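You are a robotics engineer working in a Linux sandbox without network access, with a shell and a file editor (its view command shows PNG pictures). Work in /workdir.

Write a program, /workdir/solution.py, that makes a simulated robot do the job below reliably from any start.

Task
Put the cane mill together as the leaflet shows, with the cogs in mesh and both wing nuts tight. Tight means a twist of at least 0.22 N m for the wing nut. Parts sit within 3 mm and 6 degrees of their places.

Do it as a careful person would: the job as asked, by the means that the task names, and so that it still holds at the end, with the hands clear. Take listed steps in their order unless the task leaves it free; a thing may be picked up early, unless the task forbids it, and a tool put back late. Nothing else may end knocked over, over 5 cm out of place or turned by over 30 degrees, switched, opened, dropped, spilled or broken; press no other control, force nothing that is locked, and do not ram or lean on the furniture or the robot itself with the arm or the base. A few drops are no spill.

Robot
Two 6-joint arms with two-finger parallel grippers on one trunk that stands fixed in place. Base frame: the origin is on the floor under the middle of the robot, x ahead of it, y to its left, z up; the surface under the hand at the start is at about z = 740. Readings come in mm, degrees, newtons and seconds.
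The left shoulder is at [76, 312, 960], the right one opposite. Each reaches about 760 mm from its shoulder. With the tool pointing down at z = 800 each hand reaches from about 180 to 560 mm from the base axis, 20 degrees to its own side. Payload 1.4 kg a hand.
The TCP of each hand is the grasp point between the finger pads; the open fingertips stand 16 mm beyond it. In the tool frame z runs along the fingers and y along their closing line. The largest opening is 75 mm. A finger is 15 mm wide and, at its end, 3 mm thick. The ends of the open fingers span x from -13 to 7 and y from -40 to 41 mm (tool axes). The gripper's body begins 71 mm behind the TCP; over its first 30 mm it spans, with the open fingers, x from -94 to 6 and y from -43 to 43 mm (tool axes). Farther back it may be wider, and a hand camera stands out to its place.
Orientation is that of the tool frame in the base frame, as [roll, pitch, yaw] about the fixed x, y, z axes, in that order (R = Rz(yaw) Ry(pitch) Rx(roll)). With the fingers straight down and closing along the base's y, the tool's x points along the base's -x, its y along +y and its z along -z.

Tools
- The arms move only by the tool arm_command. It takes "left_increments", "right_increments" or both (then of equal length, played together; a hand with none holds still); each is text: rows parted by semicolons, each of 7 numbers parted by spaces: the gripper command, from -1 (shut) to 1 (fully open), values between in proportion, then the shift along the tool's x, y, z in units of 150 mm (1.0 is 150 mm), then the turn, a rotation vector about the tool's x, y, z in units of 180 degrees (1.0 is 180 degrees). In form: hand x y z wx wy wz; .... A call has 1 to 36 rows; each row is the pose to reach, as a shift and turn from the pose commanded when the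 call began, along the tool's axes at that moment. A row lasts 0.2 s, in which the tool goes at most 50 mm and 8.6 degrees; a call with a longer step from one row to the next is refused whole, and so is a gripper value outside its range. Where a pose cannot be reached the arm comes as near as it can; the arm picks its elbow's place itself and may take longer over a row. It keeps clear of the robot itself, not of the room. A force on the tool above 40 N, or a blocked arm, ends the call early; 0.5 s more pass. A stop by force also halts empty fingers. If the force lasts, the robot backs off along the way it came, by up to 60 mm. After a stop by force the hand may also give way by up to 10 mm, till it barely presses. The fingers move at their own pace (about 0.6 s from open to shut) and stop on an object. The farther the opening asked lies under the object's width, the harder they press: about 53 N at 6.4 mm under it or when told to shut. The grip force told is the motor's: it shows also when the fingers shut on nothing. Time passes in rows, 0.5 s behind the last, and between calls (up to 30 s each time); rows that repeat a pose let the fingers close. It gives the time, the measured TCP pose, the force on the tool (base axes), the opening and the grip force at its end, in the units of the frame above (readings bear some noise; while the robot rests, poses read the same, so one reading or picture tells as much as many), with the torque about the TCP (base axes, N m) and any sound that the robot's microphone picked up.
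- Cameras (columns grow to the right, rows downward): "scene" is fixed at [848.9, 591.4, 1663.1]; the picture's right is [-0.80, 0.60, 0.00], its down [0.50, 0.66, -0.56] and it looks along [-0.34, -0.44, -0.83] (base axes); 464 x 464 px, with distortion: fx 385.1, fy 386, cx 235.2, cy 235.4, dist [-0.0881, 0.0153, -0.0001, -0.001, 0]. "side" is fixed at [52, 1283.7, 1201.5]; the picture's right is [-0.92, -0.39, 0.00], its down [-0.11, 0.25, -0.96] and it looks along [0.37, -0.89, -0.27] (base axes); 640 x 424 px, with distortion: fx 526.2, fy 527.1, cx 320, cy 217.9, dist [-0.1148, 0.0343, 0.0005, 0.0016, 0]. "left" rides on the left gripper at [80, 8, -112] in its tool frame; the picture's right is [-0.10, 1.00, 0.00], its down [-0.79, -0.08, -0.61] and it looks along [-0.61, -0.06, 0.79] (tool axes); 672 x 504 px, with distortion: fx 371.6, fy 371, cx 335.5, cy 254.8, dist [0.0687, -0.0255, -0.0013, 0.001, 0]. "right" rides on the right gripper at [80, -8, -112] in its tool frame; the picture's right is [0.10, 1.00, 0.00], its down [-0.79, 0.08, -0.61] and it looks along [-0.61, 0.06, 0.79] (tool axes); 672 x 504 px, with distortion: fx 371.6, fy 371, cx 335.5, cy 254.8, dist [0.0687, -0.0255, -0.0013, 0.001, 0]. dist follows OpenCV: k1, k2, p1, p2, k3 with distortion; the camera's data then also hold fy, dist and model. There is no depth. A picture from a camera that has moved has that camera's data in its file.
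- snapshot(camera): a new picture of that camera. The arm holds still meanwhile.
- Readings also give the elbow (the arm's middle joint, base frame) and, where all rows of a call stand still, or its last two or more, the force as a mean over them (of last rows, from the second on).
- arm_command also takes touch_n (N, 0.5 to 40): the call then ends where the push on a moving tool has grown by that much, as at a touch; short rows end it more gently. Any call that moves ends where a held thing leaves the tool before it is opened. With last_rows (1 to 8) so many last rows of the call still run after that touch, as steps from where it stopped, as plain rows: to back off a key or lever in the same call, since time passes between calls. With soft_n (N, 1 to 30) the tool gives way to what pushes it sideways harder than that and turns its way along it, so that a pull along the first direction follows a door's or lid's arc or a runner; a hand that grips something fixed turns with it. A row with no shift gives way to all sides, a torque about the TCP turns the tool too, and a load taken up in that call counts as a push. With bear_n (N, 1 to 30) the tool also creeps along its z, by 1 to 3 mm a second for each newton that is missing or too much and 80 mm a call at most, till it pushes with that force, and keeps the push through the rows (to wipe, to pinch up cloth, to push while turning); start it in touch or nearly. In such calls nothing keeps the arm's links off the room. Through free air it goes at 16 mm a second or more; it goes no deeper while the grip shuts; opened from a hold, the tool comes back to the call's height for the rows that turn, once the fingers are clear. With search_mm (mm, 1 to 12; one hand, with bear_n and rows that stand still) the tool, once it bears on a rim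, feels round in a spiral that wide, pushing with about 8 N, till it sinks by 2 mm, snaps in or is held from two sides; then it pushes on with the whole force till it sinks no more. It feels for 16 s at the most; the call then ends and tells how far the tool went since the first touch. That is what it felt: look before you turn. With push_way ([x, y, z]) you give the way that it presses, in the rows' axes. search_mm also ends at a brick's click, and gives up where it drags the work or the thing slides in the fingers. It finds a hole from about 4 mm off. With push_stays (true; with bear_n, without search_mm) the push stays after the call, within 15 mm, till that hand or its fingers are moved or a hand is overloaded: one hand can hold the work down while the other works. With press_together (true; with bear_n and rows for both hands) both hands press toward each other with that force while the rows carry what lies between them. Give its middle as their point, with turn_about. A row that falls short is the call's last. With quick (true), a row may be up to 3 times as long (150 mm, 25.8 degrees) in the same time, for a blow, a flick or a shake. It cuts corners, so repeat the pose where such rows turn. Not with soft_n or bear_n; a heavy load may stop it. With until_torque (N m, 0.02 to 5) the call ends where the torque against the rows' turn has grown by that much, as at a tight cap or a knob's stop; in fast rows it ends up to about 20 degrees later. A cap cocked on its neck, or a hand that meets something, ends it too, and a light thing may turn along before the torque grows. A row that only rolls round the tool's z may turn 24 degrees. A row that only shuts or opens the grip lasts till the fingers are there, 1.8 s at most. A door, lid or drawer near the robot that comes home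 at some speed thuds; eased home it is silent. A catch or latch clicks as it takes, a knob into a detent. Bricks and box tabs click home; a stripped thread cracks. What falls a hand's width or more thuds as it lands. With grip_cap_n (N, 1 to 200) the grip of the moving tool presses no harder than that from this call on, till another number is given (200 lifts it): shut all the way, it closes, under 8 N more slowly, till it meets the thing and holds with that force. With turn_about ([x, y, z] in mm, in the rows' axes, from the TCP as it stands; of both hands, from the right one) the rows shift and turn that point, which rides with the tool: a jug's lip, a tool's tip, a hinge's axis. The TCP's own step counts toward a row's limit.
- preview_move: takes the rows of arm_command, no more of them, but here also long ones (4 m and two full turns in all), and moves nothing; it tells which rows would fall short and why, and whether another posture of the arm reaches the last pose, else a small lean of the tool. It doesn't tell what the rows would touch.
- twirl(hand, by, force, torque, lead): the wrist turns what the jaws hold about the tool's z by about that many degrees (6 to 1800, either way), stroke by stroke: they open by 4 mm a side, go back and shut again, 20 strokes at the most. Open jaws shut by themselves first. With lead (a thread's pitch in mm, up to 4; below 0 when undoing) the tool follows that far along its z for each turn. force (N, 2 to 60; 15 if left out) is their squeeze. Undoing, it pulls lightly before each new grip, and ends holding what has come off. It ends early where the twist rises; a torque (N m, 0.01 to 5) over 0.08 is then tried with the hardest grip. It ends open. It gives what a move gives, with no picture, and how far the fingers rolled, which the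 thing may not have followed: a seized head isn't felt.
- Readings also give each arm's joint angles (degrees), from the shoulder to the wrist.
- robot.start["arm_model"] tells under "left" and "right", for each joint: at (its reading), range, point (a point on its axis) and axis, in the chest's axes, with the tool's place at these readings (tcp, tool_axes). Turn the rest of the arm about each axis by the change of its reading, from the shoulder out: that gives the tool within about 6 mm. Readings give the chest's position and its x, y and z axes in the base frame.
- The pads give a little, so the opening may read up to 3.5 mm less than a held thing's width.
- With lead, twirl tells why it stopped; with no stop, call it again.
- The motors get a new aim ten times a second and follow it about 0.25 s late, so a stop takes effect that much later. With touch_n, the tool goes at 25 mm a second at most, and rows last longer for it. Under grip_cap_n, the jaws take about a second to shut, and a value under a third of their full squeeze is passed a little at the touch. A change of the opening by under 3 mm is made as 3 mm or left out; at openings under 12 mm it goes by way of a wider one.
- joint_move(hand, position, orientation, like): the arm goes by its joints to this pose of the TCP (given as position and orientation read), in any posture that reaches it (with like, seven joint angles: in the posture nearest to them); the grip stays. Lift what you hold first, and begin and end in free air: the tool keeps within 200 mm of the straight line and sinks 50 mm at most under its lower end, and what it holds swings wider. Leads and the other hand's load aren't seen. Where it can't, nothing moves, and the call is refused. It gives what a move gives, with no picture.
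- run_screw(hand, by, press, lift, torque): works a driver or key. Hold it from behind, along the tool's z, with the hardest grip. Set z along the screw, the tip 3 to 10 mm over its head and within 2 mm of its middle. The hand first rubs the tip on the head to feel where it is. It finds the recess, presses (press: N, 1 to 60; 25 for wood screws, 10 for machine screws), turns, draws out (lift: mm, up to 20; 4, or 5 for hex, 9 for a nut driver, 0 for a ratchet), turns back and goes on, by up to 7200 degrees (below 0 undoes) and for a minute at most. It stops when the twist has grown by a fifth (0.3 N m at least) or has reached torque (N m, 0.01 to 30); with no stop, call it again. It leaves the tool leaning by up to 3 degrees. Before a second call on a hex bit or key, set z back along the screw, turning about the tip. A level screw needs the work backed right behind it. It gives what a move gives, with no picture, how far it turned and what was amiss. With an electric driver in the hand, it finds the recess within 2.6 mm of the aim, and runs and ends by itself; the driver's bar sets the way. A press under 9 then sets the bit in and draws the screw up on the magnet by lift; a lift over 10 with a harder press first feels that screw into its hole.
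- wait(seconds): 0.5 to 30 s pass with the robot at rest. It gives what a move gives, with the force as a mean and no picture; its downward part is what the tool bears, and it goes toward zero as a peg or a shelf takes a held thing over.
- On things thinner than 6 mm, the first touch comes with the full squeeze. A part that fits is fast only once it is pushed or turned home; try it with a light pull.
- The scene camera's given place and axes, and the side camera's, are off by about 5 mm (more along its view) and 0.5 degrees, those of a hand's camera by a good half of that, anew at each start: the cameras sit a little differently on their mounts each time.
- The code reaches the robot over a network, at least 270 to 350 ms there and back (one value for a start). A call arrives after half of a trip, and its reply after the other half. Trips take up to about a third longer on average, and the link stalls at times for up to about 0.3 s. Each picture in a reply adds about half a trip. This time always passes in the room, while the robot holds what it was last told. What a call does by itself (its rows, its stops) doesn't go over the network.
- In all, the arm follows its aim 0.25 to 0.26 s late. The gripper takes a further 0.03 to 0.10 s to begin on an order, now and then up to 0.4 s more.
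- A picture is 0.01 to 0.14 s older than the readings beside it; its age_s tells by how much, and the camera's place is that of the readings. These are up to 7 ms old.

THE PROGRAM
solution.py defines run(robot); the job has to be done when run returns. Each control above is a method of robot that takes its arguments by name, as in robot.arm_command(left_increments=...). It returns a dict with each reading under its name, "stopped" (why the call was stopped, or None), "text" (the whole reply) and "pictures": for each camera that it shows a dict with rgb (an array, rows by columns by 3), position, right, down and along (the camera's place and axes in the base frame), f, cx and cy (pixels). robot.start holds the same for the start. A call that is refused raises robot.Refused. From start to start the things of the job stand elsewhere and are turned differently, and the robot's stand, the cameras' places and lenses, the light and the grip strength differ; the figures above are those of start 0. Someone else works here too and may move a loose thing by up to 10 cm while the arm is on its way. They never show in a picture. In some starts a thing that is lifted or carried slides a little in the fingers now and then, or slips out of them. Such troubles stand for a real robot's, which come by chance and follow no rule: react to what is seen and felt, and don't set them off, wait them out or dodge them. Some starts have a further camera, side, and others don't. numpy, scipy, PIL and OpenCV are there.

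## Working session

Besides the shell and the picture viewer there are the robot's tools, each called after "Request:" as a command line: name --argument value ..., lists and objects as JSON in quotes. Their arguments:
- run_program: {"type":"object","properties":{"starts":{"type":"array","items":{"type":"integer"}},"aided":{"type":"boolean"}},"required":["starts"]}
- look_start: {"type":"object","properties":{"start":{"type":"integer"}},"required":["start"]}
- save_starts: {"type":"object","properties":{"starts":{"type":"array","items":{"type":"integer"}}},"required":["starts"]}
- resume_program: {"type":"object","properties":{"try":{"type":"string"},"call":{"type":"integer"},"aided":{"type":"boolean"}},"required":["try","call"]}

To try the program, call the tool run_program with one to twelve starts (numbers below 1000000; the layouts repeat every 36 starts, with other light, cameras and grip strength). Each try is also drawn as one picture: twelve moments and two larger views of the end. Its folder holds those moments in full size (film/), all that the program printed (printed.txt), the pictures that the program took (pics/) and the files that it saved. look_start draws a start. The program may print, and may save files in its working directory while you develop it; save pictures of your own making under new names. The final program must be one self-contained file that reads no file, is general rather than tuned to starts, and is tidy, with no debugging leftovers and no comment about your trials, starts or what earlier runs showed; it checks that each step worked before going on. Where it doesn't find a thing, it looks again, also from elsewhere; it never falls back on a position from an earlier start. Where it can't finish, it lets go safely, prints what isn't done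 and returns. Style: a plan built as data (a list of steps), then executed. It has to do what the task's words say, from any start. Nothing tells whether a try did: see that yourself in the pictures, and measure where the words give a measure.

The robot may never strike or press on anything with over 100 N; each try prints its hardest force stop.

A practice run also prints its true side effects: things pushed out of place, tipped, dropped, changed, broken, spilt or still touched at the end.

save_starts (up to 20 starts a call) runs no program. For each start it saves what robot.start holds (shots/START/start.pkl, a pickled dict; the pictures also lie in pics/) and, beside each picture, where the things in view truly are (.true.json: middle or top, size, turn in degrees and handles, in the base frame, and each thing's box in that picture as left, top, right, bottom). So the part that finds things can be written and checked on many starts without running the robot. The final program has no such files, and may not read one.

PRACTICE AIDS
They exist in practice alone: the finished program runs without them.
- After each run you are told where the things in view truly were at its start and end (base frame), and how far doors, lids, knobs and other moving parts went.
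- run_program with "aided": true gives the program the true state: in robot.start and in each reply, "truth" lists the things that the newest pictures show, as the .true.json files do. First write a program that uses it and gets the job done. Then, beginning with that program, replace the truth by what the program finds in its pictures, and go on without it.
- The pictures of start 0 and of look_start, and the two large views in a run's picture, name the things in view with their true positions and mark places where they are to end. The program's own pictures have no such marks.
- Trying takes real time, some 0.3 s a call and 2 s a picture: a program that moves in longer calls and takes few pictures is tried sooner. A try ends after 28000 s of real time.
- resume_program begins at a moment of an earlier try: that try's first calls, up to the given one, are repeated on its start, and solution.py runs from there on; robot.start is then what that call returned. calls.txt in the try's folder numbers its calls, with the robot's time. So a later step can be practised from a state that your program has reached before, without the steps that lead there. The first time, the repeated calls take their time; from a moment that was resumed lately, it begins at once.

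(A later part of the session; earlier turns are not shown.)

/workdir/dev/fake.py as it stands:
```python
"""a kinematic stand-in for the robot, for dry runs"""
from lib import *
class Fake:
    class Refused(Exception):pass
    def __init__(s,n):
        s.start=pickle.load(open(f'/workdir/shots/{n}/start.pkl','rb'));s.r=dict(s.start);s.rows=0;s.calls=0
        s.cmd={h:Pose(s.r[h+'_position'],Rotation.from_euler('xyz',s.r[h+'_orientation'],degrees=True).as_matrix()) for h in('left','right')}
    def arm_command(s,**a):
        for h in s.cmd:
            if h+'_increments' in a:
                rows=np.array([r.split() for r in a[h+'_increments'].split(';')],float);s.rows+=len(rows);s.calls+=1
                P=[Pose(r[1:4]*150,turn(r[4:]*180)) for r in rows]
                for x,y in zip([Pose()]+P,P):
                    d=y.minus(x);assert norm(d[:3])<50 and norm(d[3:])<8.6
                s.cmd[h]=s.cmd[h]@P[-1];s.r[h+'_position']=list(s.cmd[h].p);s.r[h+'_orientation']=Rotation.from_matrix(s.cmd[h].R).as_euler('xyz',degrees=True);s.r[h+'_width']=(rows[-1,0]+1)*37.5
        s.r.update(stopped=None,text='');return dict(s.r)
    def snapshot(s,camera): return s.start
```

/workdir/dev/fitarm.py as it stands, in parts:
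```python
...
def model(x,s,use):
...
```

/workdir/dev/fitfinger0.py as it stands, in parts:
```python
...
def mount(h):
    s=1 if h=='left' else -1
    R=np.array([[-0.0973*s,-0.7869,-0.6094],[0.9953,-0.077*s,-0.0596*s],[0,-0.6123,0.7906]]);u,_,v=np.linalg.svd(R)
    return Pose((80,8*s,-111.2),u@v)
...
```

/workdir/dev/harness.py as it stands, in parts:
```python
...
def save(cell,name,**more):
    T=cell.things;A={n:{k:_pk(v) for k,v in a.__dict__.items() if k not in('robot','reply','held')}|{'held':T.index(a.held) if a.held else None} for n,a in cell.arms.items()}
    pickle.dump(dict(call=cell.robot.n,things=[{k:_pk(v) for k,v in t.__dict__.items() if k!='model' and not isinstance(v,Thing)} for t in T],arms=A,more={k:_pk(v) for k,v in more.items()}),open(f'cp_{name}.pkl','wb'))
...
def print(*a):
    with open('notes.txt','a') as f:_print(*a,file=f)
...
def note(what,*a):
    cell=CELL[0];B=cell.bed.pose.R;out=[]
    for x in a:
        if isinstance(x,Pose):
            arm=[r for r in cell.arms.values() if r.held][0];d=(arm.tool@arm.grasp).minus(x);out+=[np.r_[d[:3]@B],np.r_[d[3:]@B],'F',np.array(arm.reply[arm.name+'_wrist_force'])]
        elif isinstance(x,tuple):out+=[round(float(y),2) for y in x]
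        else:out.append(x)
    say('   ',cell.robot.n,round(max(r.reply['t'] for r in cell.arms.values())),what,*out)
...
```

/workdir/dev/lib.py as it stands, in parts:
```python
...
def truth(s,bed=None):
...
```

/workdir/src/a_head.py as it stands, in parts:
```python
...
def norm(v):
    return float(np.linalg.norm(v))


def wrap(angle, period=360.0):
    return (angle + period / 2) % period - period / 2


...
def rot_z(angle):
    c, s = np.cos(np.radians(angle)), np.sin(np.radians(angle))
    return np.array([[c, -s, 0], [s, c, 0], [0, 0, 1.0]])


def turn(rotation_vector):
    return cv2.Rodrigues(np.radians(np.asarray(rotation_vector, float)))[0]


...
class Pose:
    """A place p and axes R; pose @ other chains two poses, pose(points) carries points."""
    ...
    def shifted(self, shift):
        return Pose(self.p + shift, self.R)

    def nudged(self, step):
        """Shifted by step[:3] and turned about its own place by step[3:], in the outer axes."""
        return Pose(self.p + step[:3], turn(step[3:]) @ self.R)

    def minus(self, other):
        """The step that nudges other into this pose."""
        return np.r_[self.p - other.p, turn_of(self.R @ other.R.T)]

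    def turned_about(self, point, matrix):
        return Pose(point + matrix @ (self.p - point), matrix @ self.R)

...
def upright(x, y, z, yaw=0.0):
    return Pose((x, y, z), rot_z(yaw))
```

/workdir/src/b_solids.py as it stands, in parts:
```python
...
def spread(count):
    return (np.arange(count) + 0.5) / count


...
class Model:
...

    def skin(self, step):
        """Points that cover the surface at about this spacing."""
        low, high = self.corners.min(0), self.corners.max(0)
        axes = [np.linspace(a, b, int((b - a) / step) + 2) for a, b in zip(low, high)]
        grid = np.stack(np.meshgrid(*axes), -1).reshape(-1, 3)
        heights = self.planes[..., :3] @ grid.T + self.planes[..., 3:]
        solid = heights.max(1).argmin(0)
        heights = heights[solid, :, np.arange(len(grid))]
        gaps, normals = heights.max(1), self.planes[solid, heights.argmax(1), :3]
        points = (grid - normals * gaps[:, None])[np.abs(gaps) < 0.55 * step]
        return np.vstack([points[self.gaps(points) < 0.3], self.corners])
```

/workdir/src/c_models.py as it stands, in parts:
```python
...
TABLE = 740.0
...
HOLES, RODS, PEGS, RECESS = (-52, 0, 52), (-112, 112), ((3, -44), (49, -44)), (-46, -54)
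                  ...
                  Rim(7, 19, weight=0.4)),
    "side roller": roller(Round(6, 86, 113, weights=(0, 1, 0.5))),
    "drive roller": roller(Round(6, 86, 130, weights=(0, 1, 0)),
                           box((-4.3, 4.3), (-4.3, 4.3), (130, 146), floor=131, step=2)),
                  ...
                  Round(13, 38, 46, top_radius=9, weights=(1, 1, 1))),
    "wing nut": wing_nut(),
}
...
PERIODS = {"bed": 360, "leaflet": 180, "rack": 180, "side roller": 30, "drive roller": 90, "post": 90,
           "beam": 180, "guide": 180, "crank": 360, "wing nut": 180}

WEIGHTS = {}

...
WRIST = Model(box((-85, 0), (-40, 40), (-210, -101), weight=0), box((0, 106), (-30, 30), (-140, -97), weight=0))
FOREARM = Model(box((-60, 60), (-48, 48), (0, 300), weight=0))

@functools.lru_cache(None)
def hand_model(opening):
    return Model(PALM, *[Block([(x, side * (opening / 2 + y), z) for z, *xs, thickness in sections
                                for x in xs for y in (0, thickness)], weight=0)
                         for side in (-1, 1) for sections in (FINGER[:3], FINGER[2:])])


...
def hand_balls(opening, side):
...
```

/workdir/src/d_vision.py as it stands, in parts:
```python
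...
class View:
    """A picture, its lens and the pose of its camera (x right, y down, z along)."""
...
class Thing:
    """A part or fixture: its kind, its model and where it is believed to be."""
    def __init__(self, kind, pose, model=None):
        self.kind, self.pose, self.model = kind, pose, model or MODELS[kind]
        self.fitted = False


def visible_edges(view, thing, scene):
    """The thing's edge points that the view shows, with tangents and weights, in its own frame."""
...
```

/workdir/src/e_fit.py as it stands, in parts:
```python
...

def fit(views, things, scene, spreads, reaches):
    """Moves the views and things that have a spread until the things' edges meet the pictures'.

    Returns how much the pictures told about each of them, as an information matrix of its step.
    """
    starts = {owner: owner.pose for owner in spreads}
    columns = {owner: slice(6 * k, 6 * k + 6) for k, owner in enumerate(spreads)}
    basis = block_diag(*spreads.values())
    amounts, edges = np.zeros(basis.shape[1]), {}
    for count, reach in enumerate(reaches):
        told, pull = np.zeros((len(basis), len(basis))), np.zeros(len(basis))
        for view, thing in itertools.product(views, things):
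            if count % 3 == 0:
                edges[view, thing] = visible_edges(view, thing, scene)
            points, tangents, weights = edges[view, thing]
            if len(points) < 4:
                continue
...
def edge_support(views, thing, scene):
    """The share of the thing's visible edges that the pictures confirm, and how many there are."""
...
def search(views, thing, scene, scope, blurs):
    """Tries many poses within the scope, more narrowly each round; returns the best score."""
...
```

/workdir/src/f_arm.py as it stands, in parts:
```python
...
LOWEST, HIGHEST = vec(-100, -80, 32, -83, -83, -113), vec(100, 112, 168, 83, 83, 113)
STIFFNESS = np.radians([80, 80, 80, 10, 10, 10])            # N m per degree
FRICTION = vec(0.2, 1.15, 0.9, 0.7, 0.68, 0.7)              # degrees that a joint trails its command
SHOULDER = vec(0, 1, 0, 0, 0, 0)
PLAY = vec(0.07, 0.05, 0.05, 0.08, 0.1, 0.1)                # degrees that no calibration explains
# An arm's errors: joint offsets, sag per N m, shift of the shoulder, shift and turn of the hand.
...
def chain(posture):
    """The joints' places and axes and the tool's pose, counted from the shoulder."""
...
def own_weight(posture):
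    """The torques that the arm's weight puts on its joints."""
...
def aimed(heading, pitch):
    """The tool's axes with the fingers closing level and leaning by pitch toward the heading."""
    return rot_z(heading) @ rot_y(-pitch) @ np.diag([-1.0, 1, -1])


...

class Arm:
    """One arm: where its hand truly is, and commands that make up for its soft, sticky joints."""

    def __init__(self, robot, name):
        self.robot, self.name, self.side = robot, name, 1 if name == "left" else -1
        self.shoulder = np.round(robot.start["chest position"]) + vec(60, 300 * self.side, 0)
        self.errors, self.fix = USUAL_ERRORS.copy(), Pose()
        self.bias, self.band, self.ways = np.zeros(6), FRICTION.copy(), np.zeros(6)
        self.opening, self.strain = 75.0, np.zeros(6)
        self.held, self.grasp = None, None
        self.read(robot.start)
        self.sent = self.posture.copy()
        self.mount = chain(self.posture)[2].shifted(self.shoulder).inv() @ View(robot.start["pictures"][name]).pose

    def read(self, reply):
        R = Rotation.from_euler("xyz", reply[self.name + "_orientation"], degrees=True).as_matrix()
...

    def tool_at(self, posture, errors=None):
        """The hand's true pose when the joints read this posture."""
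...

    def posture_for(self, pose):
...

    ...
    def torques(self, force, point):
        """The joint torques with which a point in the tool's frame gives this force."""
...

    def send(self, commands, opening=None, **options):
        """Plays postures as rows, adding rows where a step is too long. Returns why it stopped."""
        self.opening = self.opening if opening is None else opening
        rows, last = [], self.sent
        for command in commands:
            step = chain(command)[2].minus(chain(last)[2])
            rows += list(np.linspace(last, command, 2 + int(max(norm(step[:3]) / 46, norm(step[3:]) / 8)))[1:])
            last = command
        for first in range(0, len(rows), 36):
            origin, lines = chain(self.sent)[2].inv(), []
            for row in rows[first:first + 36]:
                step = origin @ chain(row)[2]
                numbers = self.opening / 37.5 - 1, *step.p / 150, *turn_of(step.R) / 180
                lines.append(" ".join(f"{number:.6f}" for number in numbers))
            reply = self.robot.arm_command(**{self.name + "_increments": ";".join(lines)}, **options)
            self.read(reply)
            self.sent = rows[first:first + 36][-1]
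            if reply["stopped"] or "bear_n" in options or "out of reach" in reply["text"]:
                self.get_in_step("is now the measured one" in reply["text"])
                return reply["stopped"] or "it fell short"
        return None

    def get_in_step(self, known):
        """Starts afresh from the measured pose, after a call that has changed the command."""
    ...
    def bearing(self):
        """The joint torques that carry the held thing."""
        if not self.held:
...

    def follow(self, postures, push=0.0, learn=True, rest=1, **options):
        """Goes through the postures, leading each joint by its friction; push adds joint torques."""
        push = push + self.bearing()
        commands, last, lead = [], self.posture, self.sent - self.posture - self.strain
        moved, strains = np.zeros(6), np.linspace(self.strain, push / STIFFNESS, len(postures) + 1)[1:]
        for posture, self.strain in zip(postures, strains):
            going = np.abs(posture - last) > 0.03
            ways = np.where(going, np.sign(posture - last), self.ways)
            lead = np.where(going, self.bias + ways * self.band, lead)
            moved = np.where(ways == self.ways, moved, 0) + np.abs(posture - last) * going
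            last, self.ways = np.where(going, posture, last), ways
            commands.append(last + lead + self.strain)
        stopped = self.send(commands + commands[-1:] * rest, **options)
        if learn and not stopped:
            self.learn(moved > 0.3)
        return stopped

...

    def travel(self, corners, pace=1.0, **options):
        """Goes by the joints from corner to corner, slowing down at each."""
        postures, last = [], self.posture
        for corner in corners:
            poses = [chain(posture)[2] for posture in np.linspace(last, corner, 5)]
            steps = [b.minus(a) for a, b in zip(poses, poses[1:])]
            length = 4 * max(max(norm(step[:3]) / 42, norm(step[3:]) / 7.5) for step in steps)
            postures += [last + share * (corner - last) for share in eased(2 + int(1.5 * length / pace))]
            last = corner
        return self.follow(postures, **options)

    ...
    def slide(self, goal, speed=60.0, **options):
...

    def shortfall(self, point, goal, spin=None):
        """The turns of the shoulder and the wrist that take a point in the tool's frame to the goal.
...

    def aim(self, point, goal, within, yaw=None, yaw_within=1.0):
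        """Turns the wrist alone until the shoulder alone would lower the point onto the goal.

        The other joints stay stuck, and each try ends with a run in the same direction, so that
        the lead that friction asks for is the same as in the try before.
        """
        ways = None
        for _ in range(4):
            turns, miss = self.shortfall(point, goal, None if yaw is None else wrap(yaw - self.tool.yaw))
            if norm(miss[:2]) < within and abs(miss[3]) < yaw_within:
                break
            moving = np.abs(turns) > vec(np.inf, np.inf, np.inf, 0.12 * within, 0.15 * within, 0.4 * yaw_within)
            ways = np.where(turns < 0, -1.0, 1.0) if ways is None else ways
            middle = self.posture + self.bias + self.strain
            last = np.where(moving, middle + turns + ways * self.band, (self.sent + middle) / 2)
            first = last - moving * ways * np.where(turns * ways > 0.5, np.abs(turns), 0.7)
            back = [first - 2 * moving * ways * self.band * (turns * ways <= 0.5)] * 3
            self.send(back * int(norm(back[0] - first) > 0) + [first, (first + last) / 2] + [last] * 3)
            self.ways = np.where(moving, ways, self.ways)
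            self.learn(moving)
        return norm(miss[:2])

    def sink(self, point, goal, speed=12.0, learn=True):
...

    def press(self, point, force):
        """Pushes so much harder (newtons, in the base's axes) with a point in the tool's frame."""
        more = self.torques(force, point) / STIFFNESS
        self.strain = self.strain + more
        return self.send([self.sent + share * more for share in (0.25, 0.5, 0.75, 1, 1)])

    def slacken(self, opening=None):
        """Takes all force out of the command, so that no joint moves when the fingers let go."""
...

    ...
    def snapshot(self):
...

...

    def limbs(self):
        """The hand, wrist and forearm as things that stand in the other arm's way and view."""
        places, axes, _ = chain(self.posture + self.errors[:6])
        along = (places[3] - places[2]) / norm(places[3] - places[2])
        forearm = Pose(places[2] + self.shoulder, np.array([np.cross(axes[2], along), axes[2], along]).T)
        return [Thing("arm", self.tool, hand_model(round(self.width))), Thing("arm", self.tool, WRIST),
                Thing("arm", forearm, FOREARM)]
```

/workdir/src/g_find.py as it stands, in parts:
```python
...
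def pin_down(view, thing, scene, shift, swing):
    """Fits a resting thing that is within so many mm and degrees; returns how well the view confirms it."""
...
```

```bash
cd /workdir; cp -r src dev/src_v1; python3 - <<'E'
import re
def sub(f,a,b,n=1):
    s=open(f).read();assert s.count(a)>=1,(f,a);open(f,'w').write(s.replace(a,b,n))
def between(f,a,b,new):
    s=open(f).read();i=s.index(a);j=s.index(b,i) if b else len(s);open(f,'w').write(s[:i]+new+s[j:])
sub('src/c_models.py','WEIGHTS = {}','WEIGHTS = {"side roller": 2.0, "drive roller": 2.1, "beam": 1.5, "post": 0.4, "crank": 0.6}      # newtons')
f='src/e_fit.py'
sub(f,'''def fit(views, things, scene, spreads, reaches):
    """Moves the views and things that have a spread until the things' edges meet the pictures'.

''','''def fit(views, things, scene, spreads, reaches, rider=None):
    """Moves the views and things that have a spread until the things' edges meet the pictures'.

    The rider is a thing in the hand of the first view: it moves along with that.
''')
sub(f,'''    amounts, edges = np.zeros''','''    if rider:
        shifts, turns = np.split(basis[columns[views[0]]], 2)
        swings = np.cross(np.radians(turns), rider.pose.p - views[0].pose.p, axis=0)
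        basis[columns[rider]] += np.vstack([shifts + swings, turns])
    amounts, edges = np.zeros''')
f='src/f_arm.py'
sub(f,'''FRICTION = vec(0.2, 1.15, 0.9, 0.7, 0.68, 0.7)              # degrees that a joint trails its command
SHOULDER = vec(0, 1, 0, 0, 0, 0)
''','''FRICTION = vec(0.3, 1.18, 0.8, 0.64, 0.64, 0.6)             # degrees that a joint trails its command
SHOULDER, WRIST_JOINTS = vec(0, 1, 0, 0, 0, 0), vec(0, 0, 0, 1, 1, 1)
# A dying shake of the wrist, which leaves its joints where they are told to be in spite of friction.
SHAKE = np.outer([1, -0.92, 0.85, -0.77, 0.69, -0.62, 0.54, -0.39, 0], [0, 0, 0, 2.5, 1.85, 1.85])
''')
sub(f,'''class Arm:
''','''class Trouble(Exception):
    """Something did not go as planned."""


class Arm:
''')
sub(f,'self.bias, self.band, self.ways = np.zeros(6), FRICTION.copy(), np.zeros(6)','self.bias, self.band, self.ways = vec(0, -0.2, -0.1, -0.1, 0, 0), FRICTION.copy(), np.zeros(6)')
sub(f,'self.held, self.grasp = None, None','self.held, self.grasp, self.watching = None, None, False')
sub(f,'''                self.get_in_step("is now the measured one" in reply["text"])
''','''                self.get_in_step("is now the measured one" in reply["text"])
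                if self.held and "left the tool" in reply["text"]:
                    raise Trouble(f"the {self.held.kind} has slipped out of the fingers")
''')
between(f,'    def follow(','    def travel(','''    def leads(self, posture, ways):
        """How far the commands have to be ahead of joints that move these ways; load adds friction."""
        return self.bias + ways * self.band * (1 + 0.075 * (own_weight(posture)[1] - 8.5) * SHOULDER)

    def follow(self, postures, push=0.0, learn=True, rest=1, **options):
        """Goes through the postures, leading each joint by its friction; push adds joint torques."""
        push = push + self.bearing()
        commands, last, lead = [], self.posture, self.sent - self.posture - self.strain
        moved, strains = np.zeros(6), np.linspace(self.strain, push / STIFFNESS, len(postures) + 1)[1:]
        lead = np.clip(lead, self.leads(last, -1), self.leads(last, 1))
        for posture, self.strain in zip(postures, strains):
            going = np.abs(posture - last) > 0.03
            ways = np.where(going, np.sign(posture - last), self.ways)
            lead = np.where(going, self.leads(posture, ways), lead)
            moved = np.where(ways == self.ways, moved, 0) + np.abs(posture - last) * going
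            last, self.ways = np.where(going, posture, last), ways
            commands.append(last + lead + self.strain)
        stopped = self.send(commands + commands[-1:] * rest, **options)
        if learn and not stopped:
            self.learn(moved > 1.0)
        return stopped

    def learn(self, moved):
        """Takes note of how far the joints that have just moved trail their commands."""
        surprise = self.sent - self.strain - self.posture - self.leads(self.posture, self.ways)
        surprise = np.clip(surprise, -0.5, 0.5) * moved
        self.bias = np.clip(self.bias + 0.25 * surprise, -0.7 * FRICTION, 0.5 * FRICTION)
        self.band = np.clip(self.band + 0.2 * surprise * self.ways, 0.65 * FRICTION, 1.4 * FRICTION)

''')
between(f,'    def aim(','    def press(','''    def aim(self, point, goal, within, yaw=None, yaw_within=1.0):
        """Turns the wrist alone until the shoulder alone would lower the point onto the goal."""
        extra = np.zeros(6)
        for count in range(4):
            turns, miss = self.shortfall(point, goal, None if yaw is None else wrap(yaw - self.tool.yaw))
            if count == 3 or norm(miss[:2]) < within and abs(miss[3]) < yaw_within:
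                return norm(miss[:2])
            moving = WRIST_JOINTS * (np.abs(turns) > vec(0, 0, 0, 0.12 * within, 0.17 * within, 0.4 * yaw_within))
            wanted = self.posture + moving * turns
            self.send(wanted + self.bias + self.strain + moving * (extra + np.sign(turns) * SHAKE))
            extra += 0.5 * moving * np.clip(wanted - self.posture, -0.5, 0.5)
            self.ways = np.zeros(6)

    def sink(self, point, goal, speed=12.0):
        """Lowers the point to the goal's height by the shoulder alone."""
        angle = self.shortfall(point, goal)[0][1]
        self.ways = np.sign(angle) * SHOULDER
        first = self.posture + self.leads(self.posture, self.ways) + self.strain
        rows = 2 + int(abs(goal[2] - self.tool(point)[2]) / (0.2 * speed))
        self.send([first + share * angle * SHOULDER for share in np.linspace(0, 1, rows)])

''')
E
cat > src/h_cell.py <<'E'
# ------------------------------------------------------------------------------ the workplace

LANDMARKS = ("post", "guide", "beam")


class Cell:
    """Both arms and all that stands on the table: safe ways to move, and looking at things."""

    def __init__(self, robot):
        self.robot, self.things, self.bed, self.built = robot, [], None, {}
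        self.arms = {name: Arm(robot, name) for name in ("left", "right")}

    def other(self, arm):
        return self.arms["right" if arm.side > 0 else "left"]

    def loose(self, kind):
        """The things of this kind that are not built in yet."""
        return [thing for thing in self.things if thing.kind == kind and not thing.seat]

    def besides(self, *things):
        return [thing for thing in self.things if thing not in things]

    def clearances(self, arm, postures, obstacles=None, opening=None, load=None, tips=True):
        """For each posture, how near the arm and its load come to the obstacles (40 mm at the most).

        Without tips, the ends of the fingers count as 6 mm higher: they may come close to what is under them.
        """
        balls = [arm.balls(posture, arm.width if opening is None else opening, load) for posture in postures]
        centres, radii = np.array([ball[0] for ball in balls]), balls[0][1]
        if not tips:
            for ball, posture in zip(centres, postures):
                ends = np.linalg.norm(ball - arm.tool_at(posture).p, axis=1) < 55
                ball[ends, 2] = np.maximum(ball[ends, 2], ball[ends, 2].min() + 6)
        gaps = np.minimum(centres[..., 2] - radii - TABLE, 40)
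        reach = (radii + 40)[:, None]
        low, high = centres - reach, centres + reach
        lowest, highest = low.min((0, 1)), high.max((0, 1))
        for thing in self.besides(arm.held) + self.other(arm).limbs() if obstacles is None else obstacles:
            corners = thing.pose(thing.model.corners)
            least, most = corners.min(0), corners.max(0)
            if (lowest < most).all() and (highest > least).all():
                near = (low < most).all(2) & (high > least).all(2)
                apart = thing.model.gaps(thing.pose.inv()(centres[near])) - np.broadcast_to(radii, near.shape)[near]
                gaps[near] = np.minimum(gaps[near], apart)
        return gaps.min(1)

    def way_out(self, arm, pose, opening=None):
        """The nearest pose with room all round, from which a straight slide leads to this one."""
        load, things = arm.load(), self.besides(arm.held)
        shifts = [vec(0, 0, rise) for rise in (0, 15, 30, 50, 75)]
        shifts += [rot_z(turned) @ vec(aside, 0, rise) for turned in range(0, 360, 45)
                   for aside, rise in ((18, 12), (36, 12), (56, 15))]
        found = []
        for shift in sorted(shifts, key=lambda shift: norm(shift * (1.3, 1.3, 1))):
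            if arm.room(pose.shifted(shift)) > -2:
                postures = [arm.posture_for(pose.shifted(share * shift)) for share in np.linspace(0, 1, 5)]
                gaps = self.clearances(arm, postures, things, opening, load)
                if gaps.min() > min(gaps[0], 6) - 1:
                    found.append((gaps[-1] - 0.05 * norm(shift), shift))
                    if gaps[-1] > 16:
                        break
        return pose.shifted(max(found, key=lambda way: way[0])[1]) if found else pose

    def route(self, arm, goal):
        """The corners of a short way to the goal posture that keeps well clear of everything, or None."""
        load, ends = arm.load(), np.array([arm.posture, goal])
        end_places = np.array([arm.tool_at(end).p for end in ends])
        end_gaps = self.clearances(arm, ends, load=load)

        @functools.lru_cache(None)
        def clear(i, j):
            count = 3 + int(np.abs((corners[j] - corners[i]) * (9, 9, 7, 4, 3, 2)).sum() / 16)
            postures = np.linspace(corners[i], corners[j], count)
            for some in (postures[count // 2::count], postures[::3], postures[1::3], postures[2::3]):
                away = np.linalg.norm([arm.tool_at(posture).p - end_places for posture in some], axis=2)
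                wanted = np.minimum((end_gaps - 3 + 0.12 * away).min(1), 24)
                if (self.clearances(arm, some, load=load) < wanted).any():
                    return False
            return True

        def effort(way):
            return sum(np.abs((corners[j] - corners[i]) * (1.4, 1.6, 1.2, 1, 1, 1)).max() + 6
                       for i, j in zip(way, way[1:]))

        raised = [[arm.posture_for(arm.tool_at(end).shifted(shift))
                   for shift in ((0, 0, 30), (0, 0, 70), (0, 0, 130), (-70, 0, 20), (-70, 0, 90))]
                  + [end + (0, -back, bend, back - bend, 0, 0) for back, bend in ((8, 0), (18, 4), (30, 16), (45, 25))]
                  for end in ends]
        between = [(ends[0] + share * (goal - ends[0])) + (0, -back, bend, 0.6 * (back - bend), 0, 0)
                   for share in (0.3, 0.5, 0.7) for back, bend in ((8, 0), (18, 4), (30, 12), (45, 20))]
        corners = np.clip([*ends, *raised[0], *raised[1], *between], np.minimum(LOWEST, ends.min(0)),
                          np.maximum(HIGHEST, ends.max(0)))
        ways = [(0, *vias, 1) for count in range(3) for vias in itertools.permutations(range(2, len(corners)), count)]
        for way in sorted(ways, key=effort):
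            if all(clear(*leg) for leg in sorted(zip(way, way[1:]))):
                return corners[list(way[1:])]
        return None

    def withdraw(self, arm):
        """Slides the hand out to where it has room."""
        for _ in range(3):
            out = self.way_out(arm, arm.tool)
            if norm(out.p - arm.tool.p) < 1:
                break
            arm.slide(out, 50, learn=False)

    def make_way(self, arm, poses):
        """Sends the other arm off if it is where this one has to go."""
        postures, other = [arm.posture_for(pose) for pose in poses], self.other(arm)
        free = self.clearances(arm, postures, [], load=arm.load())
        if (self.clearances(arm, postures, other.limbs(), load=arm.load()) < np.minimum(free, 30)).any():
            self.park(other)

    def go(self, arm, pose, **options):
        self.withdraw(arm)
        self.make_way(arm, [pose])
        arm.fix, arm.watching = Pose(), False
        corners = self.route(arm, arm.posture_for(pose))
        if corners is None and self.other(arm).watching:
            self.park(self.other(arm))
            corners = self.route(arm, arm.posture_for(pose))
        if corners is None:
            raise Trouble(f"there is no clear way for the {arm.name} arm")
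        stopped = arm.travel(corners, pace=0.8 if arm.held else 1.0, **options)
        if stopped:
            raise Trouble(f"the {arm.name} arm was stopped: {stopped}")

    def park(self, arm):
        """Takes the arm out of the other one's way."""
        if arm.side * arm.tool.p[1] < 330:
            self.go(arm, Pose((370, 400 * arm.side, TABLE + 230), aimed(0, 5)))
        arm.watching = False

    def picture(self, arm):
        """A new view from this hand, in which the other arm is known to hide things."""
        view = arm.snapshot()
        view.screens += [(limb.model, view.pose.inv() @ limb.pose, 3) for limb in self.other(arm).limbs()]
        return view

    def face(self, arm, point, distance, pitch, swing=0.0):
        """Takes the camera to where it sees the point, as nearly from this side as is safe."""
        changes = itertools.product((0, 20, -20, 45, -45), (0, 10, -10, 20, 35), (0, 0.15, 0.3, 0.6, -0.2))
        for more_swing, more_pitch, farther in sorted(changes, key=lambda c: norm(np.multiply(c, (1, 1.5, 120)))):
            pose = arm.facing(point, distance * (1 + farther), pitch + more_pitch, swing + more_swing)
            if arm.room(pose) > 2 and self.clearances(arm, [arm.posture_for(pose)])[0] > 25:
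                self.go(arm, pose, rest=2)
                return self.picture(arm)
        raise Trouble(f"the {arm.name} camera cannot get a view")

    def watch(self, arm, poses, sights):
        """Places the other hand's camera where it shows the sights (things) while this arm goes to the poses."""
        eye = self.other(arm)
        limbs = [limb for pose in poses for limb in arm.limbs(arm.posture_for(pose))]
        scene, view = self.besides(arm.held) + limbs[:3], View(self.robot.start["pictures"][eye.name])
        view.screens = [(hand_model(75), eye.mount.inv(), 1.5)]
        middle = np.mean([thing.pose(thing.model.middle) for thing in sights], 0)

        def worth(pose):
            view.pose = pose @ eye.mount
            seen = [visible_edges(view, thing, scene)[2].sum() + 2 for thing in [self.bed, *sights]]
            return np.exp(np.log(seen).mean()) / norm(view.pose.p - middle) ** 1.5

        def clear(pose):
            return self.clearances(eye, [eye.posture_for(pose)], self.things + limbs, 75)[0] > 35

        places = [eye.facing(middle, distance, pitch, swing) for distance in (230, 270, 320, 380)
                  for pitch in (5, 15, 25, 35) for swing in (-60, -40, -20, 0, 20, 40, 60)]
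        ranked = sorted((pose for pose in places if eye.room(pose) > 3), key=worth, reverse=True)
        best = next(filter(clear, ranked), None)
        if best is None:
            self.park(eye)
        elif not (eye.watching and clear(eye.tool) and worth(eye.tool) > 0.7 * worth(best)):
            self.go(eye, best, opening=75, rest=2)
            eye.watching = True

    def look(self, arm, unsure=None):
        """Takes pictures at the mill and corrects by them the poses of the hands and of the held thing.

        Also corrects those of the unsure things, each within its spread.
        """
        arms, held, unsure = [arm] + [self.other(arm)] * self.other(arm).watching, arm.held, dict(unsure or {})
        views = [self.picture(one) for one in arms]
        marks = [self.bed] + [thing for thing in self.things if thing.seat and thing.kind in LANDMARKS]
        cameras = {view: loose(3, 3, 3, 0.5, 0.5, 0.5) for view in views}
        if held:
            held.pose = arm.tool @ arm.grasp
            cameras[held] = loose(0, 0, 0, 0, 0, 0)
        fit(views, marks, self.things, cameras, (8, 6, 4, 3, 2, 1.5), held)
        if held:
            find_slide(views, held, self.things, arm.tool.R)
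            unsure[held] = loose(1.2, 0.5, 1.2, 0.3, 1.5, 1, axes=arm.tool.R)
        marks += [thing for thing in unsure if thing not in marks]
        fit(views, marks, self.things, cameras | unsure, (4, 3, 3, 2, 2, 1.5, 1, 1, 1), held)
        for one, view in zip(arms, views):
            one.fix = one.fix @ one.tool.inv() @ view.pose @ one.mount.inv()
        if held:
            arm.grasp = arm.tool.inv() @ held.pose
        return views


def find_slide(views, thing, scene, tool_axes):
    """Moves a held thing to where the views show it, if it has slid or swung in the fingers."""
    start, found = thing.pose, []
    for drop, reach in ((0, 2), (4, 8), (18, 10)):
        thing.pose = start.shifted(-drop * UP)
        scope = np.c_[np.r_[reach * UP, 0, 0, 0], np.r_[np.cross(tool_axes[:, 1], UP) * (1 + reach / 4), 0, 0, 0],
                      np.r_[0, 0, 0, tool_axes[:, 1] * (1 + reach / 2)]]
        score = search(views, thing, scene, scope, (6, 4, 2) if drop else (4, 2))
        found.append((score - 0.06 * (drop > 0), thing.pose if drop else start))
    thing.pose = max(found, key=lambda pair: pair[0])[1]


E
python3 - <<'E'
def sub(f,a,b,n=1):
    s=open(f).read();assert s.count(a)>=1,(f,a);open(f,'w').write(s.replace(a,b,n))
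def between(f,a,b,new):
    s=open(f).read();i=s.index(a);j=s.index(b,i) if b else len(s);open(f,'w').write(s[:i]+new+s[j:])
import os;os.chdir('/workdir')
sub('src/d_vision.py','        self.fitted = False\n','        self.seat = None        # once it is built in, the pose that it should have\n')
f='src/f_arm.py'
between(f,'    def limbs(self):',None,'''    def load(self):
        """Points that cover the held thing, in the tool's frame."""
        return self.grasp(self.held.model.skin(7)) if self.held else None

    def limbs(self, posture=None):
        """The hand, wrist and forearm as things that stand in the other arm's way and view."""
        posture = self.posture if posture is None else posture
        tool, (places, axes, _) = self.tool_at(posture), chain(posture + self.errors[:6])
        along = (places[3] - places[2]) / norm(places[3] - places[2])
        forearm = Pose(places[2] + self.shoulder, np.array([np.cross(axes[2], along), axes[2], along]).T)
        return [Thing("arm", tool, hand_model(round(self.width))), Thing("arm", tool, WRIST),
                Thing("arm", forearm, FOREARM)]

    def facing(self, point, distance, pitch, swing):
        """The pose in which the camera has the point in the part of its picture that the fingers leave free."""
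        R = aimed(np.degrees(np.arctan2(*(point - self.shoulder)[1::-1])) + swing, pitch)
        return Pose(point - R @ self.mount((0, -0.36 * distance, distance)), R)


''')
sub('src/b_solids.py','    def skin(self, step):','    @functools.lru_cache(None)\n    def skin(self, step):')
E
cat > src/j_grasp.py <<'E'
# ---------------------------------------------------------------------------- taking a thing

TIP, PAD = (0, 0, 9), (-3, 0, 1)        # places between the fingers, in the tool's frame
SQUARE = (0, 90, 180, 270)


class Grip(NamedTuple):
    """A way to hold a thing: its point lies at the pad, across the width."""
    point: tuple
    width: float
    pad: tuple
    headings: tuple = tuple(range(0, 360, 10))      # of the hand, in the thing's frame
    cost: float = 0.0

    def tool(self, heading, pitch):
        """The tool's pose in the thing's frame."""
        R = aimed(heading, pitch)
        return Pose(self.point - R @ self.pad, R)


GRIPS = {
    "bush": [Grip((0, 0, 17), 28, TIP)],
    "side roller": [Grip((0, 0, 104), 12, PAD)],
    "drive roller": [Grip((0, 0, 106), 12, PAD)],
    "post": [Grip((0, 0, 56), 30, PAD, SQUARE), Grip((0, 0, 68), 30, PAD, SQUARE, 1)],
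    "beam": [Grip((x, 0, 11), 44, TIP, (0, 180), abs(x) / 30) for x in (-55, -40, -20, 0, 20, 40, 55)],
    "guide": [Grip((0, 0, 48), 66, PAD, (90, 270)), Grip((0, 0, 48), 14, PAD, (0, 180))],
    "strainer": [Grip((0, 0, 18), 44, TIP), Grip((0, 0, 21), 44, TIP, cost=1)],
    "crank": [Grip((0, 0, 14), 26, TIP, (0, 180)), Grip((0, 0, 22), 26, TIP, (90, 270), 2)],
    "grip": [Grip((0, 0, 26), 25, PAD)],
    "wing nut": [Grip((0, 0, 10.5), 16.4, TIP, (0, 180))],
}


class Hold(NamedTuple):
    """A plan for one hand to carry a thing: the tool in the thing's frame, and where the thing goes."""
    cost: float
    arm: Arm
    thing: Thing
    grip: Grip
    tool: Pose
    goal: Pose


def gape(width, spare):
    return min(75.0, width + 2 * spare)


def plan_hold(cell, arm, thing, goal, rise=0.0, let_go=0.0):
    """The best way for this arm to take the thing and lower it from rise to let_go mm over the goal, or None."""
    ends, others = (thing.pose, goal.shifted(UP * let_go)), cell.besides(thing)

    @functools.lru_cache(None)
    def strain(end, grip, heading, pitch):
        tool = ends[end] @ grip.tool(heading, pitch)
        if abs(tool.R[2, 1]) > 0.12 or tool.R[2, 2] > -0.3 or tool.R[2, 0] > 0.65:
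            return np.inf
        room = min(arm.room(tool.shifted(UP * height)) for height in (0, rise + 18 - let_go if end else 50))
        lean, roll = arm.posture_for(tool)[4:]
        return np.inf if room < 1 else 30 / (room + 1) + abs(roll) / 40 + abs(lean) / 25 + 2.6 * abs(tool.R[2, 0])

    @functools.lru_cache(None)
    def squeeze(end, grip, heading, pitch):
        balls, tool = hand_balls(2 * round(gape(grip.width, 5) / 2), arm.side), grip.tool(heading, pitch)
        if (thing.model.gaps(tool(balls[:, :3])) - balls[:, 3] - 6 * (balls[:, 2] < -60)).min() < 1.5:
            return np.inf
        postures = [arm.posture_for((ends[end] @ tool).shifted(UP * height)) for height in (0, 12, 25, 45)]
        gap = cell.clearances(arm, postures, others, gape(grip.width, 4 if end else 8), tips=False).min()
        return np.inf if gap < 1.5 else 24 / min(gap, 12) - 2

    ways, period = [], PERIODS.get(thing.kind, 10)
    for grip, pitch in itertools.product(GRIPS[thing.kind], range(-180, 180, 5)):
        for heading in grip.headings:
            first = grip.cost + strain(0, grip, heading, pitch)
            for spin in range(0, 360, period) if first < np.inf else ():
                cost = first + strain(1, grip, (heading + spin) % 360, pitch)
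                ways += [(cost, grip, heading, pitch, spin)] * int(cost < np.inf)
    best, least = None, np.inf
    for cost, grip, heading, pitch, spin in sorted(ways, key=lambda way: way[0]):
        if cost < least:
            cost += squeeze(0, grip, heading, pitch)
        if cost < least:
            cost += squeeze(1, grip, (heading + spin) % 360, pitch)
        if cost < least:
            best, least = Hold(cost, arm, thing, grip, grip.tool(heading, pitch), goal @ upright(0, 0, 0, spin)), cost
    return best


def close_on(arm, goal):
    """From just over it, brings the open fingers to the goal pose."""
    arm.aim(TIP, goal(TIP), 1.5)
    for short in (2.0, 0.3, 0.0):
        if arm.tool(TIP)[2] - goal(TIP)[2] > 1.3:
            arm.sink(TIP, goal(TIP) + UP * short)


def take(cell, hold):
    """Goes over the thing, looks at it from near, grips it and lifts it."""
    arm, thing, width = hold.arm, hold.thing, hold.grip.width
    others, spin = cell.besides(thing), thing.kind in PERIODS or thing.pose.tilt > 45

    def over(height):
        return (thing.pose @ hold.tool).shifted(UP * height)

    cell.make_way(arm, [over(0)])
    cell.go(arm, cell.way_out(arm, over(60), gape(width, 14)), opening=gape(width, 14), rest=2)
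    support = pin_down(cell.picture(arm), thing, others, 8, 8 * spin)
    if support < 0.3:
        raise Trouble(f"the {thing.kind} is not where it was")
    arm.slide(over(25), opening=gape(width, 8), rest=2)
    fit([cell.picture(arm)], [thing], others, {thing: loose(2, 2, 2, 0.2, 0.2, 2 * spin)}, (4, 3, 2, 1.5, 1, 1))
    arm.slide(over(10), 40, rest=2)
    close_on(arm, over(0))
    grasp = arm.tool.inv() @ thing.pose
    arm.grip(0)
    if abs(arm.width - width + 1) > 3.5:
        raise Trouble(f"the fingers missed the {thing.kind}")
    point = grasp(hold.grip.point)
    if len(hold.grip.headings) <= len(SQUARE):
        grasp = grasp.turned_about(point, turn(np.degrees(np.cross(grasp.R @ hold.tool.R[:, 1], (0, 1, 0)))))
    arm.held, arm.grasp = thing, grasp.shifted((0, -point[1], 0))
    arm.slide(arm.tool.shifted(UP * 48), 40, learn=False)


E
cat > src/k_put.py <<'E'
# ----------------------------------------------------------------------------- fitting a part

class Step(NamedTuple):
    """One part to be built in."""
    name: str
    kind: str
    place: Pose             # in the bed's frame
    entry: float            # how far over its place it begins to go in
    onto: tuple = ()        # the earlier steps whose parts it has to meet
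    rise: float = 0.0       # how far over its place it has to come along, if that is higher
    let_go: float = 0.0     # how far over its place it may be let go


YAW_PLAY = {"post": 2.0, "side roller": 3.0, "drive roller": 1.5, "guide": 0.7, "beam": 0.3, "crank": 1.0}


def shifted_goal(cell, step, goal):
    """The goal, moved along with the parts that the thing has to meet."""
    mouth, parts = goal.p + UP * step.entry, [cell.built[name] for name in step.onto]
    moves = [part.pose @ part.seat.inv() for part in parts] or [Pose()]
    shift = np.mean([move(mouth) - mouth for move in moves], 0) * (1, 1, 0)
    return goal.nudged(np.r_[shift, 0, 0, moves[0].yaw * (step.kind == "crank")])


def receivers(cell, step):
    """The parts that the step has to meet, and how far each may have moved."""
    parts = [cell.built[name] for name in step.onto]
    return {part: loose(0.5, 0.5, 0.3, *[0.05 if part.kind == "beam" else 0.4] * 2,
                        {"beam": 0.3, "bush": 0}.get(part.kind, 3)) for part in parts}


def lowest_hold(cell, arm, goal, entry):
    """How far over the goal the hand has to let go so that it touches nothing."""
    heights = np.arange(0, entry, 1.0)[:12]
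    postures = [arm.posture_for(goal.shifted(UP * height) @ arm.grasp.inv()) for height in heights]
    return heights[np.argmax(np.r_[cell.clearances(arm, postures)[:-1] > 0, True])]


def feel_in(cell, arm, goal, entry, groping):
    """From just over its place, lowers the held thing into it; tells whether it got to the bottom."""
    foot, tool, floor = arm.grasp.p, goal @ arm.grasp.inv(), lowest_hold(cell, arm, goal, entry)
    yaw_within = YAW_PLAY.get(arm.held.kind)

    def height():
        return arm.tool(foot)[2] - goal.p[2]

    miss = arm.aim(foot, goal.p + UP * entry, 0.7, *([tool.yaw, yaw_within] if yaw_within else []))
    note("aimed", miss, floor, goal)
    arm.sink(foot, goal.p + UP * (entry - 3))
    note("sunk", goal)
    arm.press(foot, -5 * UP)
    note("pressed", goal)
    if groping and height() > entry - 4.5:
        arm.send([arm.sent] * 2, bear_n=4, search_mm=5, push_way=list(-arm.tool.R[2]))
        note("searched", goal)
    for force in (3, 6):
        if floor + 2 < height() < entry - 4.5:
            arm.slide(tool.shifted(UP * (floor - 2)), 45, push=arm.torques(-force * UP, foot), learn=False)
            note("home", goal)
    return height() < min(floor + 4, entry - 4.5)


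def let_go(cell, arm, pose):
    """Opens the fingers as far as there is room, and rises till the camera shows the thing."""
    thing, spares = arm.held, (10, 8, 6, 4)
    roomy = [cell.clearances(arm, [arm.posture], opening=gape(arm.width, spare), tips=False)[0] > 3 for spare in spares]
    arm.held, thing.pose = None, pose
    arm.slacken(gape(arm.width, spares[np.argmax(roomy[:-1] + [True])]))
    top = thing.pose(thing.model.corners)[:, 2].max()
    arm.slide(arm.tool.shifted(UP * max(top + 30 - arm.tool.p[2], 25)), 50, rest=2, learn=False)


def bring(cell, arm, step, goal):
    """Carries the held thing to over its goal, with the other hand's camera looking on."""
    thing, rise = arm.held, max(step.rise, step.entry)
    ends = [goal.shifted(UP * height) @ arm.grasp.inv() for height in (rise + 22, 0)]
    cell.make_way(arm, ends)
    cell.go(arm, cell.way_out(arm, ends[0]), rest=2)
    cell.watch(arm, ends, [Thing(thing.kind, goal.shifted(UP * (step.entry + 10))), *receivers(cell, step)])
    cell.look(arm)
    note("staged", goal)


def put(cell, arm, step, seat):
    """Carries the held thing to its seat, fits it there, lets go and looks how it sits."""
    thing = arm.held

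    def over(height):
        return shifted_goal(cell, step, seat).shifted(UP * height) @ arm.grasp.inv()

    bring(cell, arm, step, seat)
    if step.rise or norm((arm.tool.p - over(0).p)[:2]) > 10:
        arm.slide(over(max(step.rise, step.entry) + 12), 30, rest=2, learn=False)
    for count in range(6):
        arm.slide(over(step.entry + 10), 30, rest=2, learn=False)
        cell.look(arm, receivers(cell, step))
        goal = shifted_goal(cell, step, seat)
        note("looked", goal, *[thing.pose.minus(thing.seat) for thing in receivers(cell, step)])
        if feel_in(cell, arm, goal, step.entry, count >= 2):
            break
        arm.slide(over(step.entry + 20), 40, learn=False)
    else:
        raise Trouble(f"the {thing.kind} does not go into its place")
    let_go(cell, arm, goal)
    views = cell.look(arm, {thing: loose(1, 1, 3, 1, 1, 3 * (thing.kind in PERIODS))})
    thing.seat, cell.built[step.name] = seat, thing
    note("left", thing.pose.minus(goal), *[edge_support([view], thing, cell.things) for view in views])


E
cat > src/y_plan.py <<'E'
# ---------------------------------------------------------------------------------- the plan

LEFT, MIDDLE, RIGHT = HOLES
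PLAN = [
    Step("strainer", "strainer", upright(*RECESS, -9), 9, let_go=3),
    Step("left lower bush", "bush", upright(LEFT, 0, -11.3), 11.3, let_go=4),
    Step("middle lower bush", "bush", upright(MIDDLE, 0, -11.3), 11.3, let_go=4),
    Step("right lower bush", "bush", upright(RIGHT, 0, -11.3), 11.3, let_go=4),
    Step("right post", "post", upright(RODS[1], 0, 0), 114),
    Step("left post", "post", upright(RODS[0], 0, 0), 114),
    Step("right roller", "side roller", upright(RIGHT, 0, -8, 15), 15, ("right lower bush",)),
    Step("drive roller", "drive roller", upright(MIDDLE, 0, -8), 15, ("middle lower bush",)),
    Step("left roller", "side roller", upright(LEFT, 0, -8, 15), 15, ("left lower bush",)),
    Step("guide", "guide", upright(26, -44, 0), 10),
    Step("beam", "beam", upright(0, 0, 82), 32, rise=56),
    Step("left wing nut", "wing nut", upright(RODS[0], 0, 100), 14),
    Step("right wing nut", "wing nut", upright(RODS[1], 0, 100), 14),
    Step("right upper bush", "bush", upright(RIGHT, 0, 88.5), 16.5, ("beam", "right roller"), let_go=4),
    Step("middle upper bush", "bush", upright(MIDDLE, 0, 88.5), 49.5, ("drive roller",), let_go=4),
    Step("left upper bush", "bush", upright(LEFT, 0, 88.5), 16.5, ("beam", "left roller"), let_go=4),
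    Step("crank", "crank", upright(0, 0, 122), 16, ("drive roller",)),
    Step("grip", "grip", upright(118, 0, 134), 31, ("crank",)),
]


E
cat > dev/x2.py <<'E'
STEP={s.name:s for s in PLAN}
def choose(cell,step):
    goal=cell.bed.pose@step.place;H=[]
    for t in sorted(cell.loose(step.kind),key=lambda t:t.pose.p[0])[:3]:
        arm=cell.arms['left' if t.pose.p[1]>0 else 'right'];H.append(plan_hold(cell,arm,t,goal,max(step.rise,step.entry),step.let_go))
    return min(filter(None,H),key=lambda h:h.cost,default=None)
def do(cell,name):
    step=STEP[name];h=choose(cell,step);name=name.replace(' ','_');say(name,'cost',h.cost,'lean',(h.goal@h.tool).R[:,2]*10,h.grip.point)
    take(cell,h);note('took',h.arm.width,np.array(h.arm.reply[h.arm.name+'_wrist_force']),h.arm.grasp.inv().p-h.tool.p);save(cell,name+'_held',goal=h.goal)
    put(cell,h.arm,step,h.goal);save(cell,name)
E
cat > dev/t3.py <<'E'
from fake import *
import time
exec(open('x2.py').read())
for s in map(int,sys.argv[1:]):
    c=Cell(Fake(s));c.bed=Thing('bed',upright(520,40,774,-90));c.things=[c.bed]+truth(s)+[Thing('wing nut',upright(330,-200-60*k,740,s*37+50*k)) for k in (0,1)];o=[];t0=time.time()
    for step in PLAN:
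        h=choose(c,step);k=step.kind;t=h.thing if h else c.loose(k)[0]
        if h:
            z=(t.pose@h.tool).R;y=(h.goal@h.tool).R;hd=lambda R:np.degrees(np.arctan2(-R[0,1],R[1,1]))
            o.append('%s%s p%.0f %.0f>%.0f c%.0f'%(k[:3],GRIPS[k].index(h.grip),np.degrees(np.arcsin(-z[2,0])),hd(z),hd(y),h.cost))
        else:o.append(k[:3]+' NONE')
        t.seat=t.pose=h.goal if h else c.bed.pose@step.place
    print(s,round(time.time()-t0),' | '.join(o))
E
cd dev; python3 t3.py 0 4 13 30 33
```

```text
0 57 str0 p30 -6>40 c5 | bus0 p15 16>-20 c4 | bus0 p20 4>-30 c5 | bus0 p25 17>-20 c6 | pos0 p55 -1>-0 c9 | pos0 p25 28>-0 c5 | sid0 p50 -14>-25 c7 | dri0 p25 -34>-30 c5 | sid0 p50 -14>-25 c6 | gui0 p45 25>-0 c13 | bea6 p40 -3>90 c30 | win NONE | win0 p-15 50>-90 c13 | bus0 p35 -2>-20 c7 | bus0 p30 -5>-30 c6 | bus0 p50 8>-20 c8 | cra NONE | gri0 p30 -18>30 c5
4 55 str0 p30 6>40 c5 | bus0 p15 13>-20 c4 | bus0 p20 9>-30 c5 | bus0 p25 16>-20 c6 | pos0 p55 -5>-0 c10 | pos0 p30 64>-0 c7 | sid0 p50 -5>-35 c6 | dri0 p30 -15>-30 c5 | sid0 p50 5>-25 c6 | gui0 p45 23>-0 c13 | bea NONE | win NONE | win0 p-15 18>-90 c12 | bus0 p35 18>-20 c7 | bus0 p35 6>-30 c6 | bus0 p20 11>-20 c5 | cra NONE | gri0 p30 -14>30 c5
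13 55 str0 p25 -9>40 c5 | bus0 p15 18>-20 c4 | bus0 p20 1>-30 c5 | bus0 p25 -0>-20 c6 | pos0 p50 -9>-0 c11 | pos0 p25 -3>-0 c6 | sid0 p50 -12>-35 c6 | dri0 p25 -42>-20 c6 | sid0 p50 -2>-25 c6 | gui0 p40 -19>-0 c11 | bea6 p40 -5>90 c23 | win NONE | win0 p-15 -9>-90 c13 | bus0 p30 15>-30 c7 | bus0 p30 5>-30 c7 | bus0 p40 9>-20 c7 | cra NONE | gri0 p40 -9>30 c5
30 56 str0 p25 -12>40 c5 | bus0 p15 25>-20 c4 | bus0 p20 3>-30 c5 | bus0 p40 8>-30 c6 | pos0 p60 65>-0 c11 | pos0 p25 -0>-0 c6 | sid0 p50 -10>-25 c7 | dri0 p25 -30>-30 c5 | sid0 p50 -10>-25 c6 | gui0 p50 10>-0 c13 | bea6 p40 -7>90 c19 | win NONE | win0 p-15 80>-90 c14 | bus0 p35 1>-20 c7 | bus0 p30 12>-30 c6 | bus0 p45 8>-20 c7 | cra NONE | gri0 p45 -7>30 c5
33 53 str0 p30 -1>40 c5 | bus0 p15 22>-20 c4 | bus0 p25 19>-30 c5 | bus0 p40 8>-30 c6 | pos0 p55 10>-0 c9 | pos0 p25 61>-0 c6 | sid0 p50 -6>-35 c6 | dri0 p25 -46>-30 c6 | sid0 p50 4>-25 c7 | gui0 p40 -26>-0 c11 | bea6 p40 -3>90 c19 | win NONE | win0 p-15 11>-90 c12 | bus0 p30 4>-30 c7 | bus0 p30 15>-30 c7 | bus0 p45 10>-20 c7 | cra NONE | gri0 p30 -5>30 c5
```

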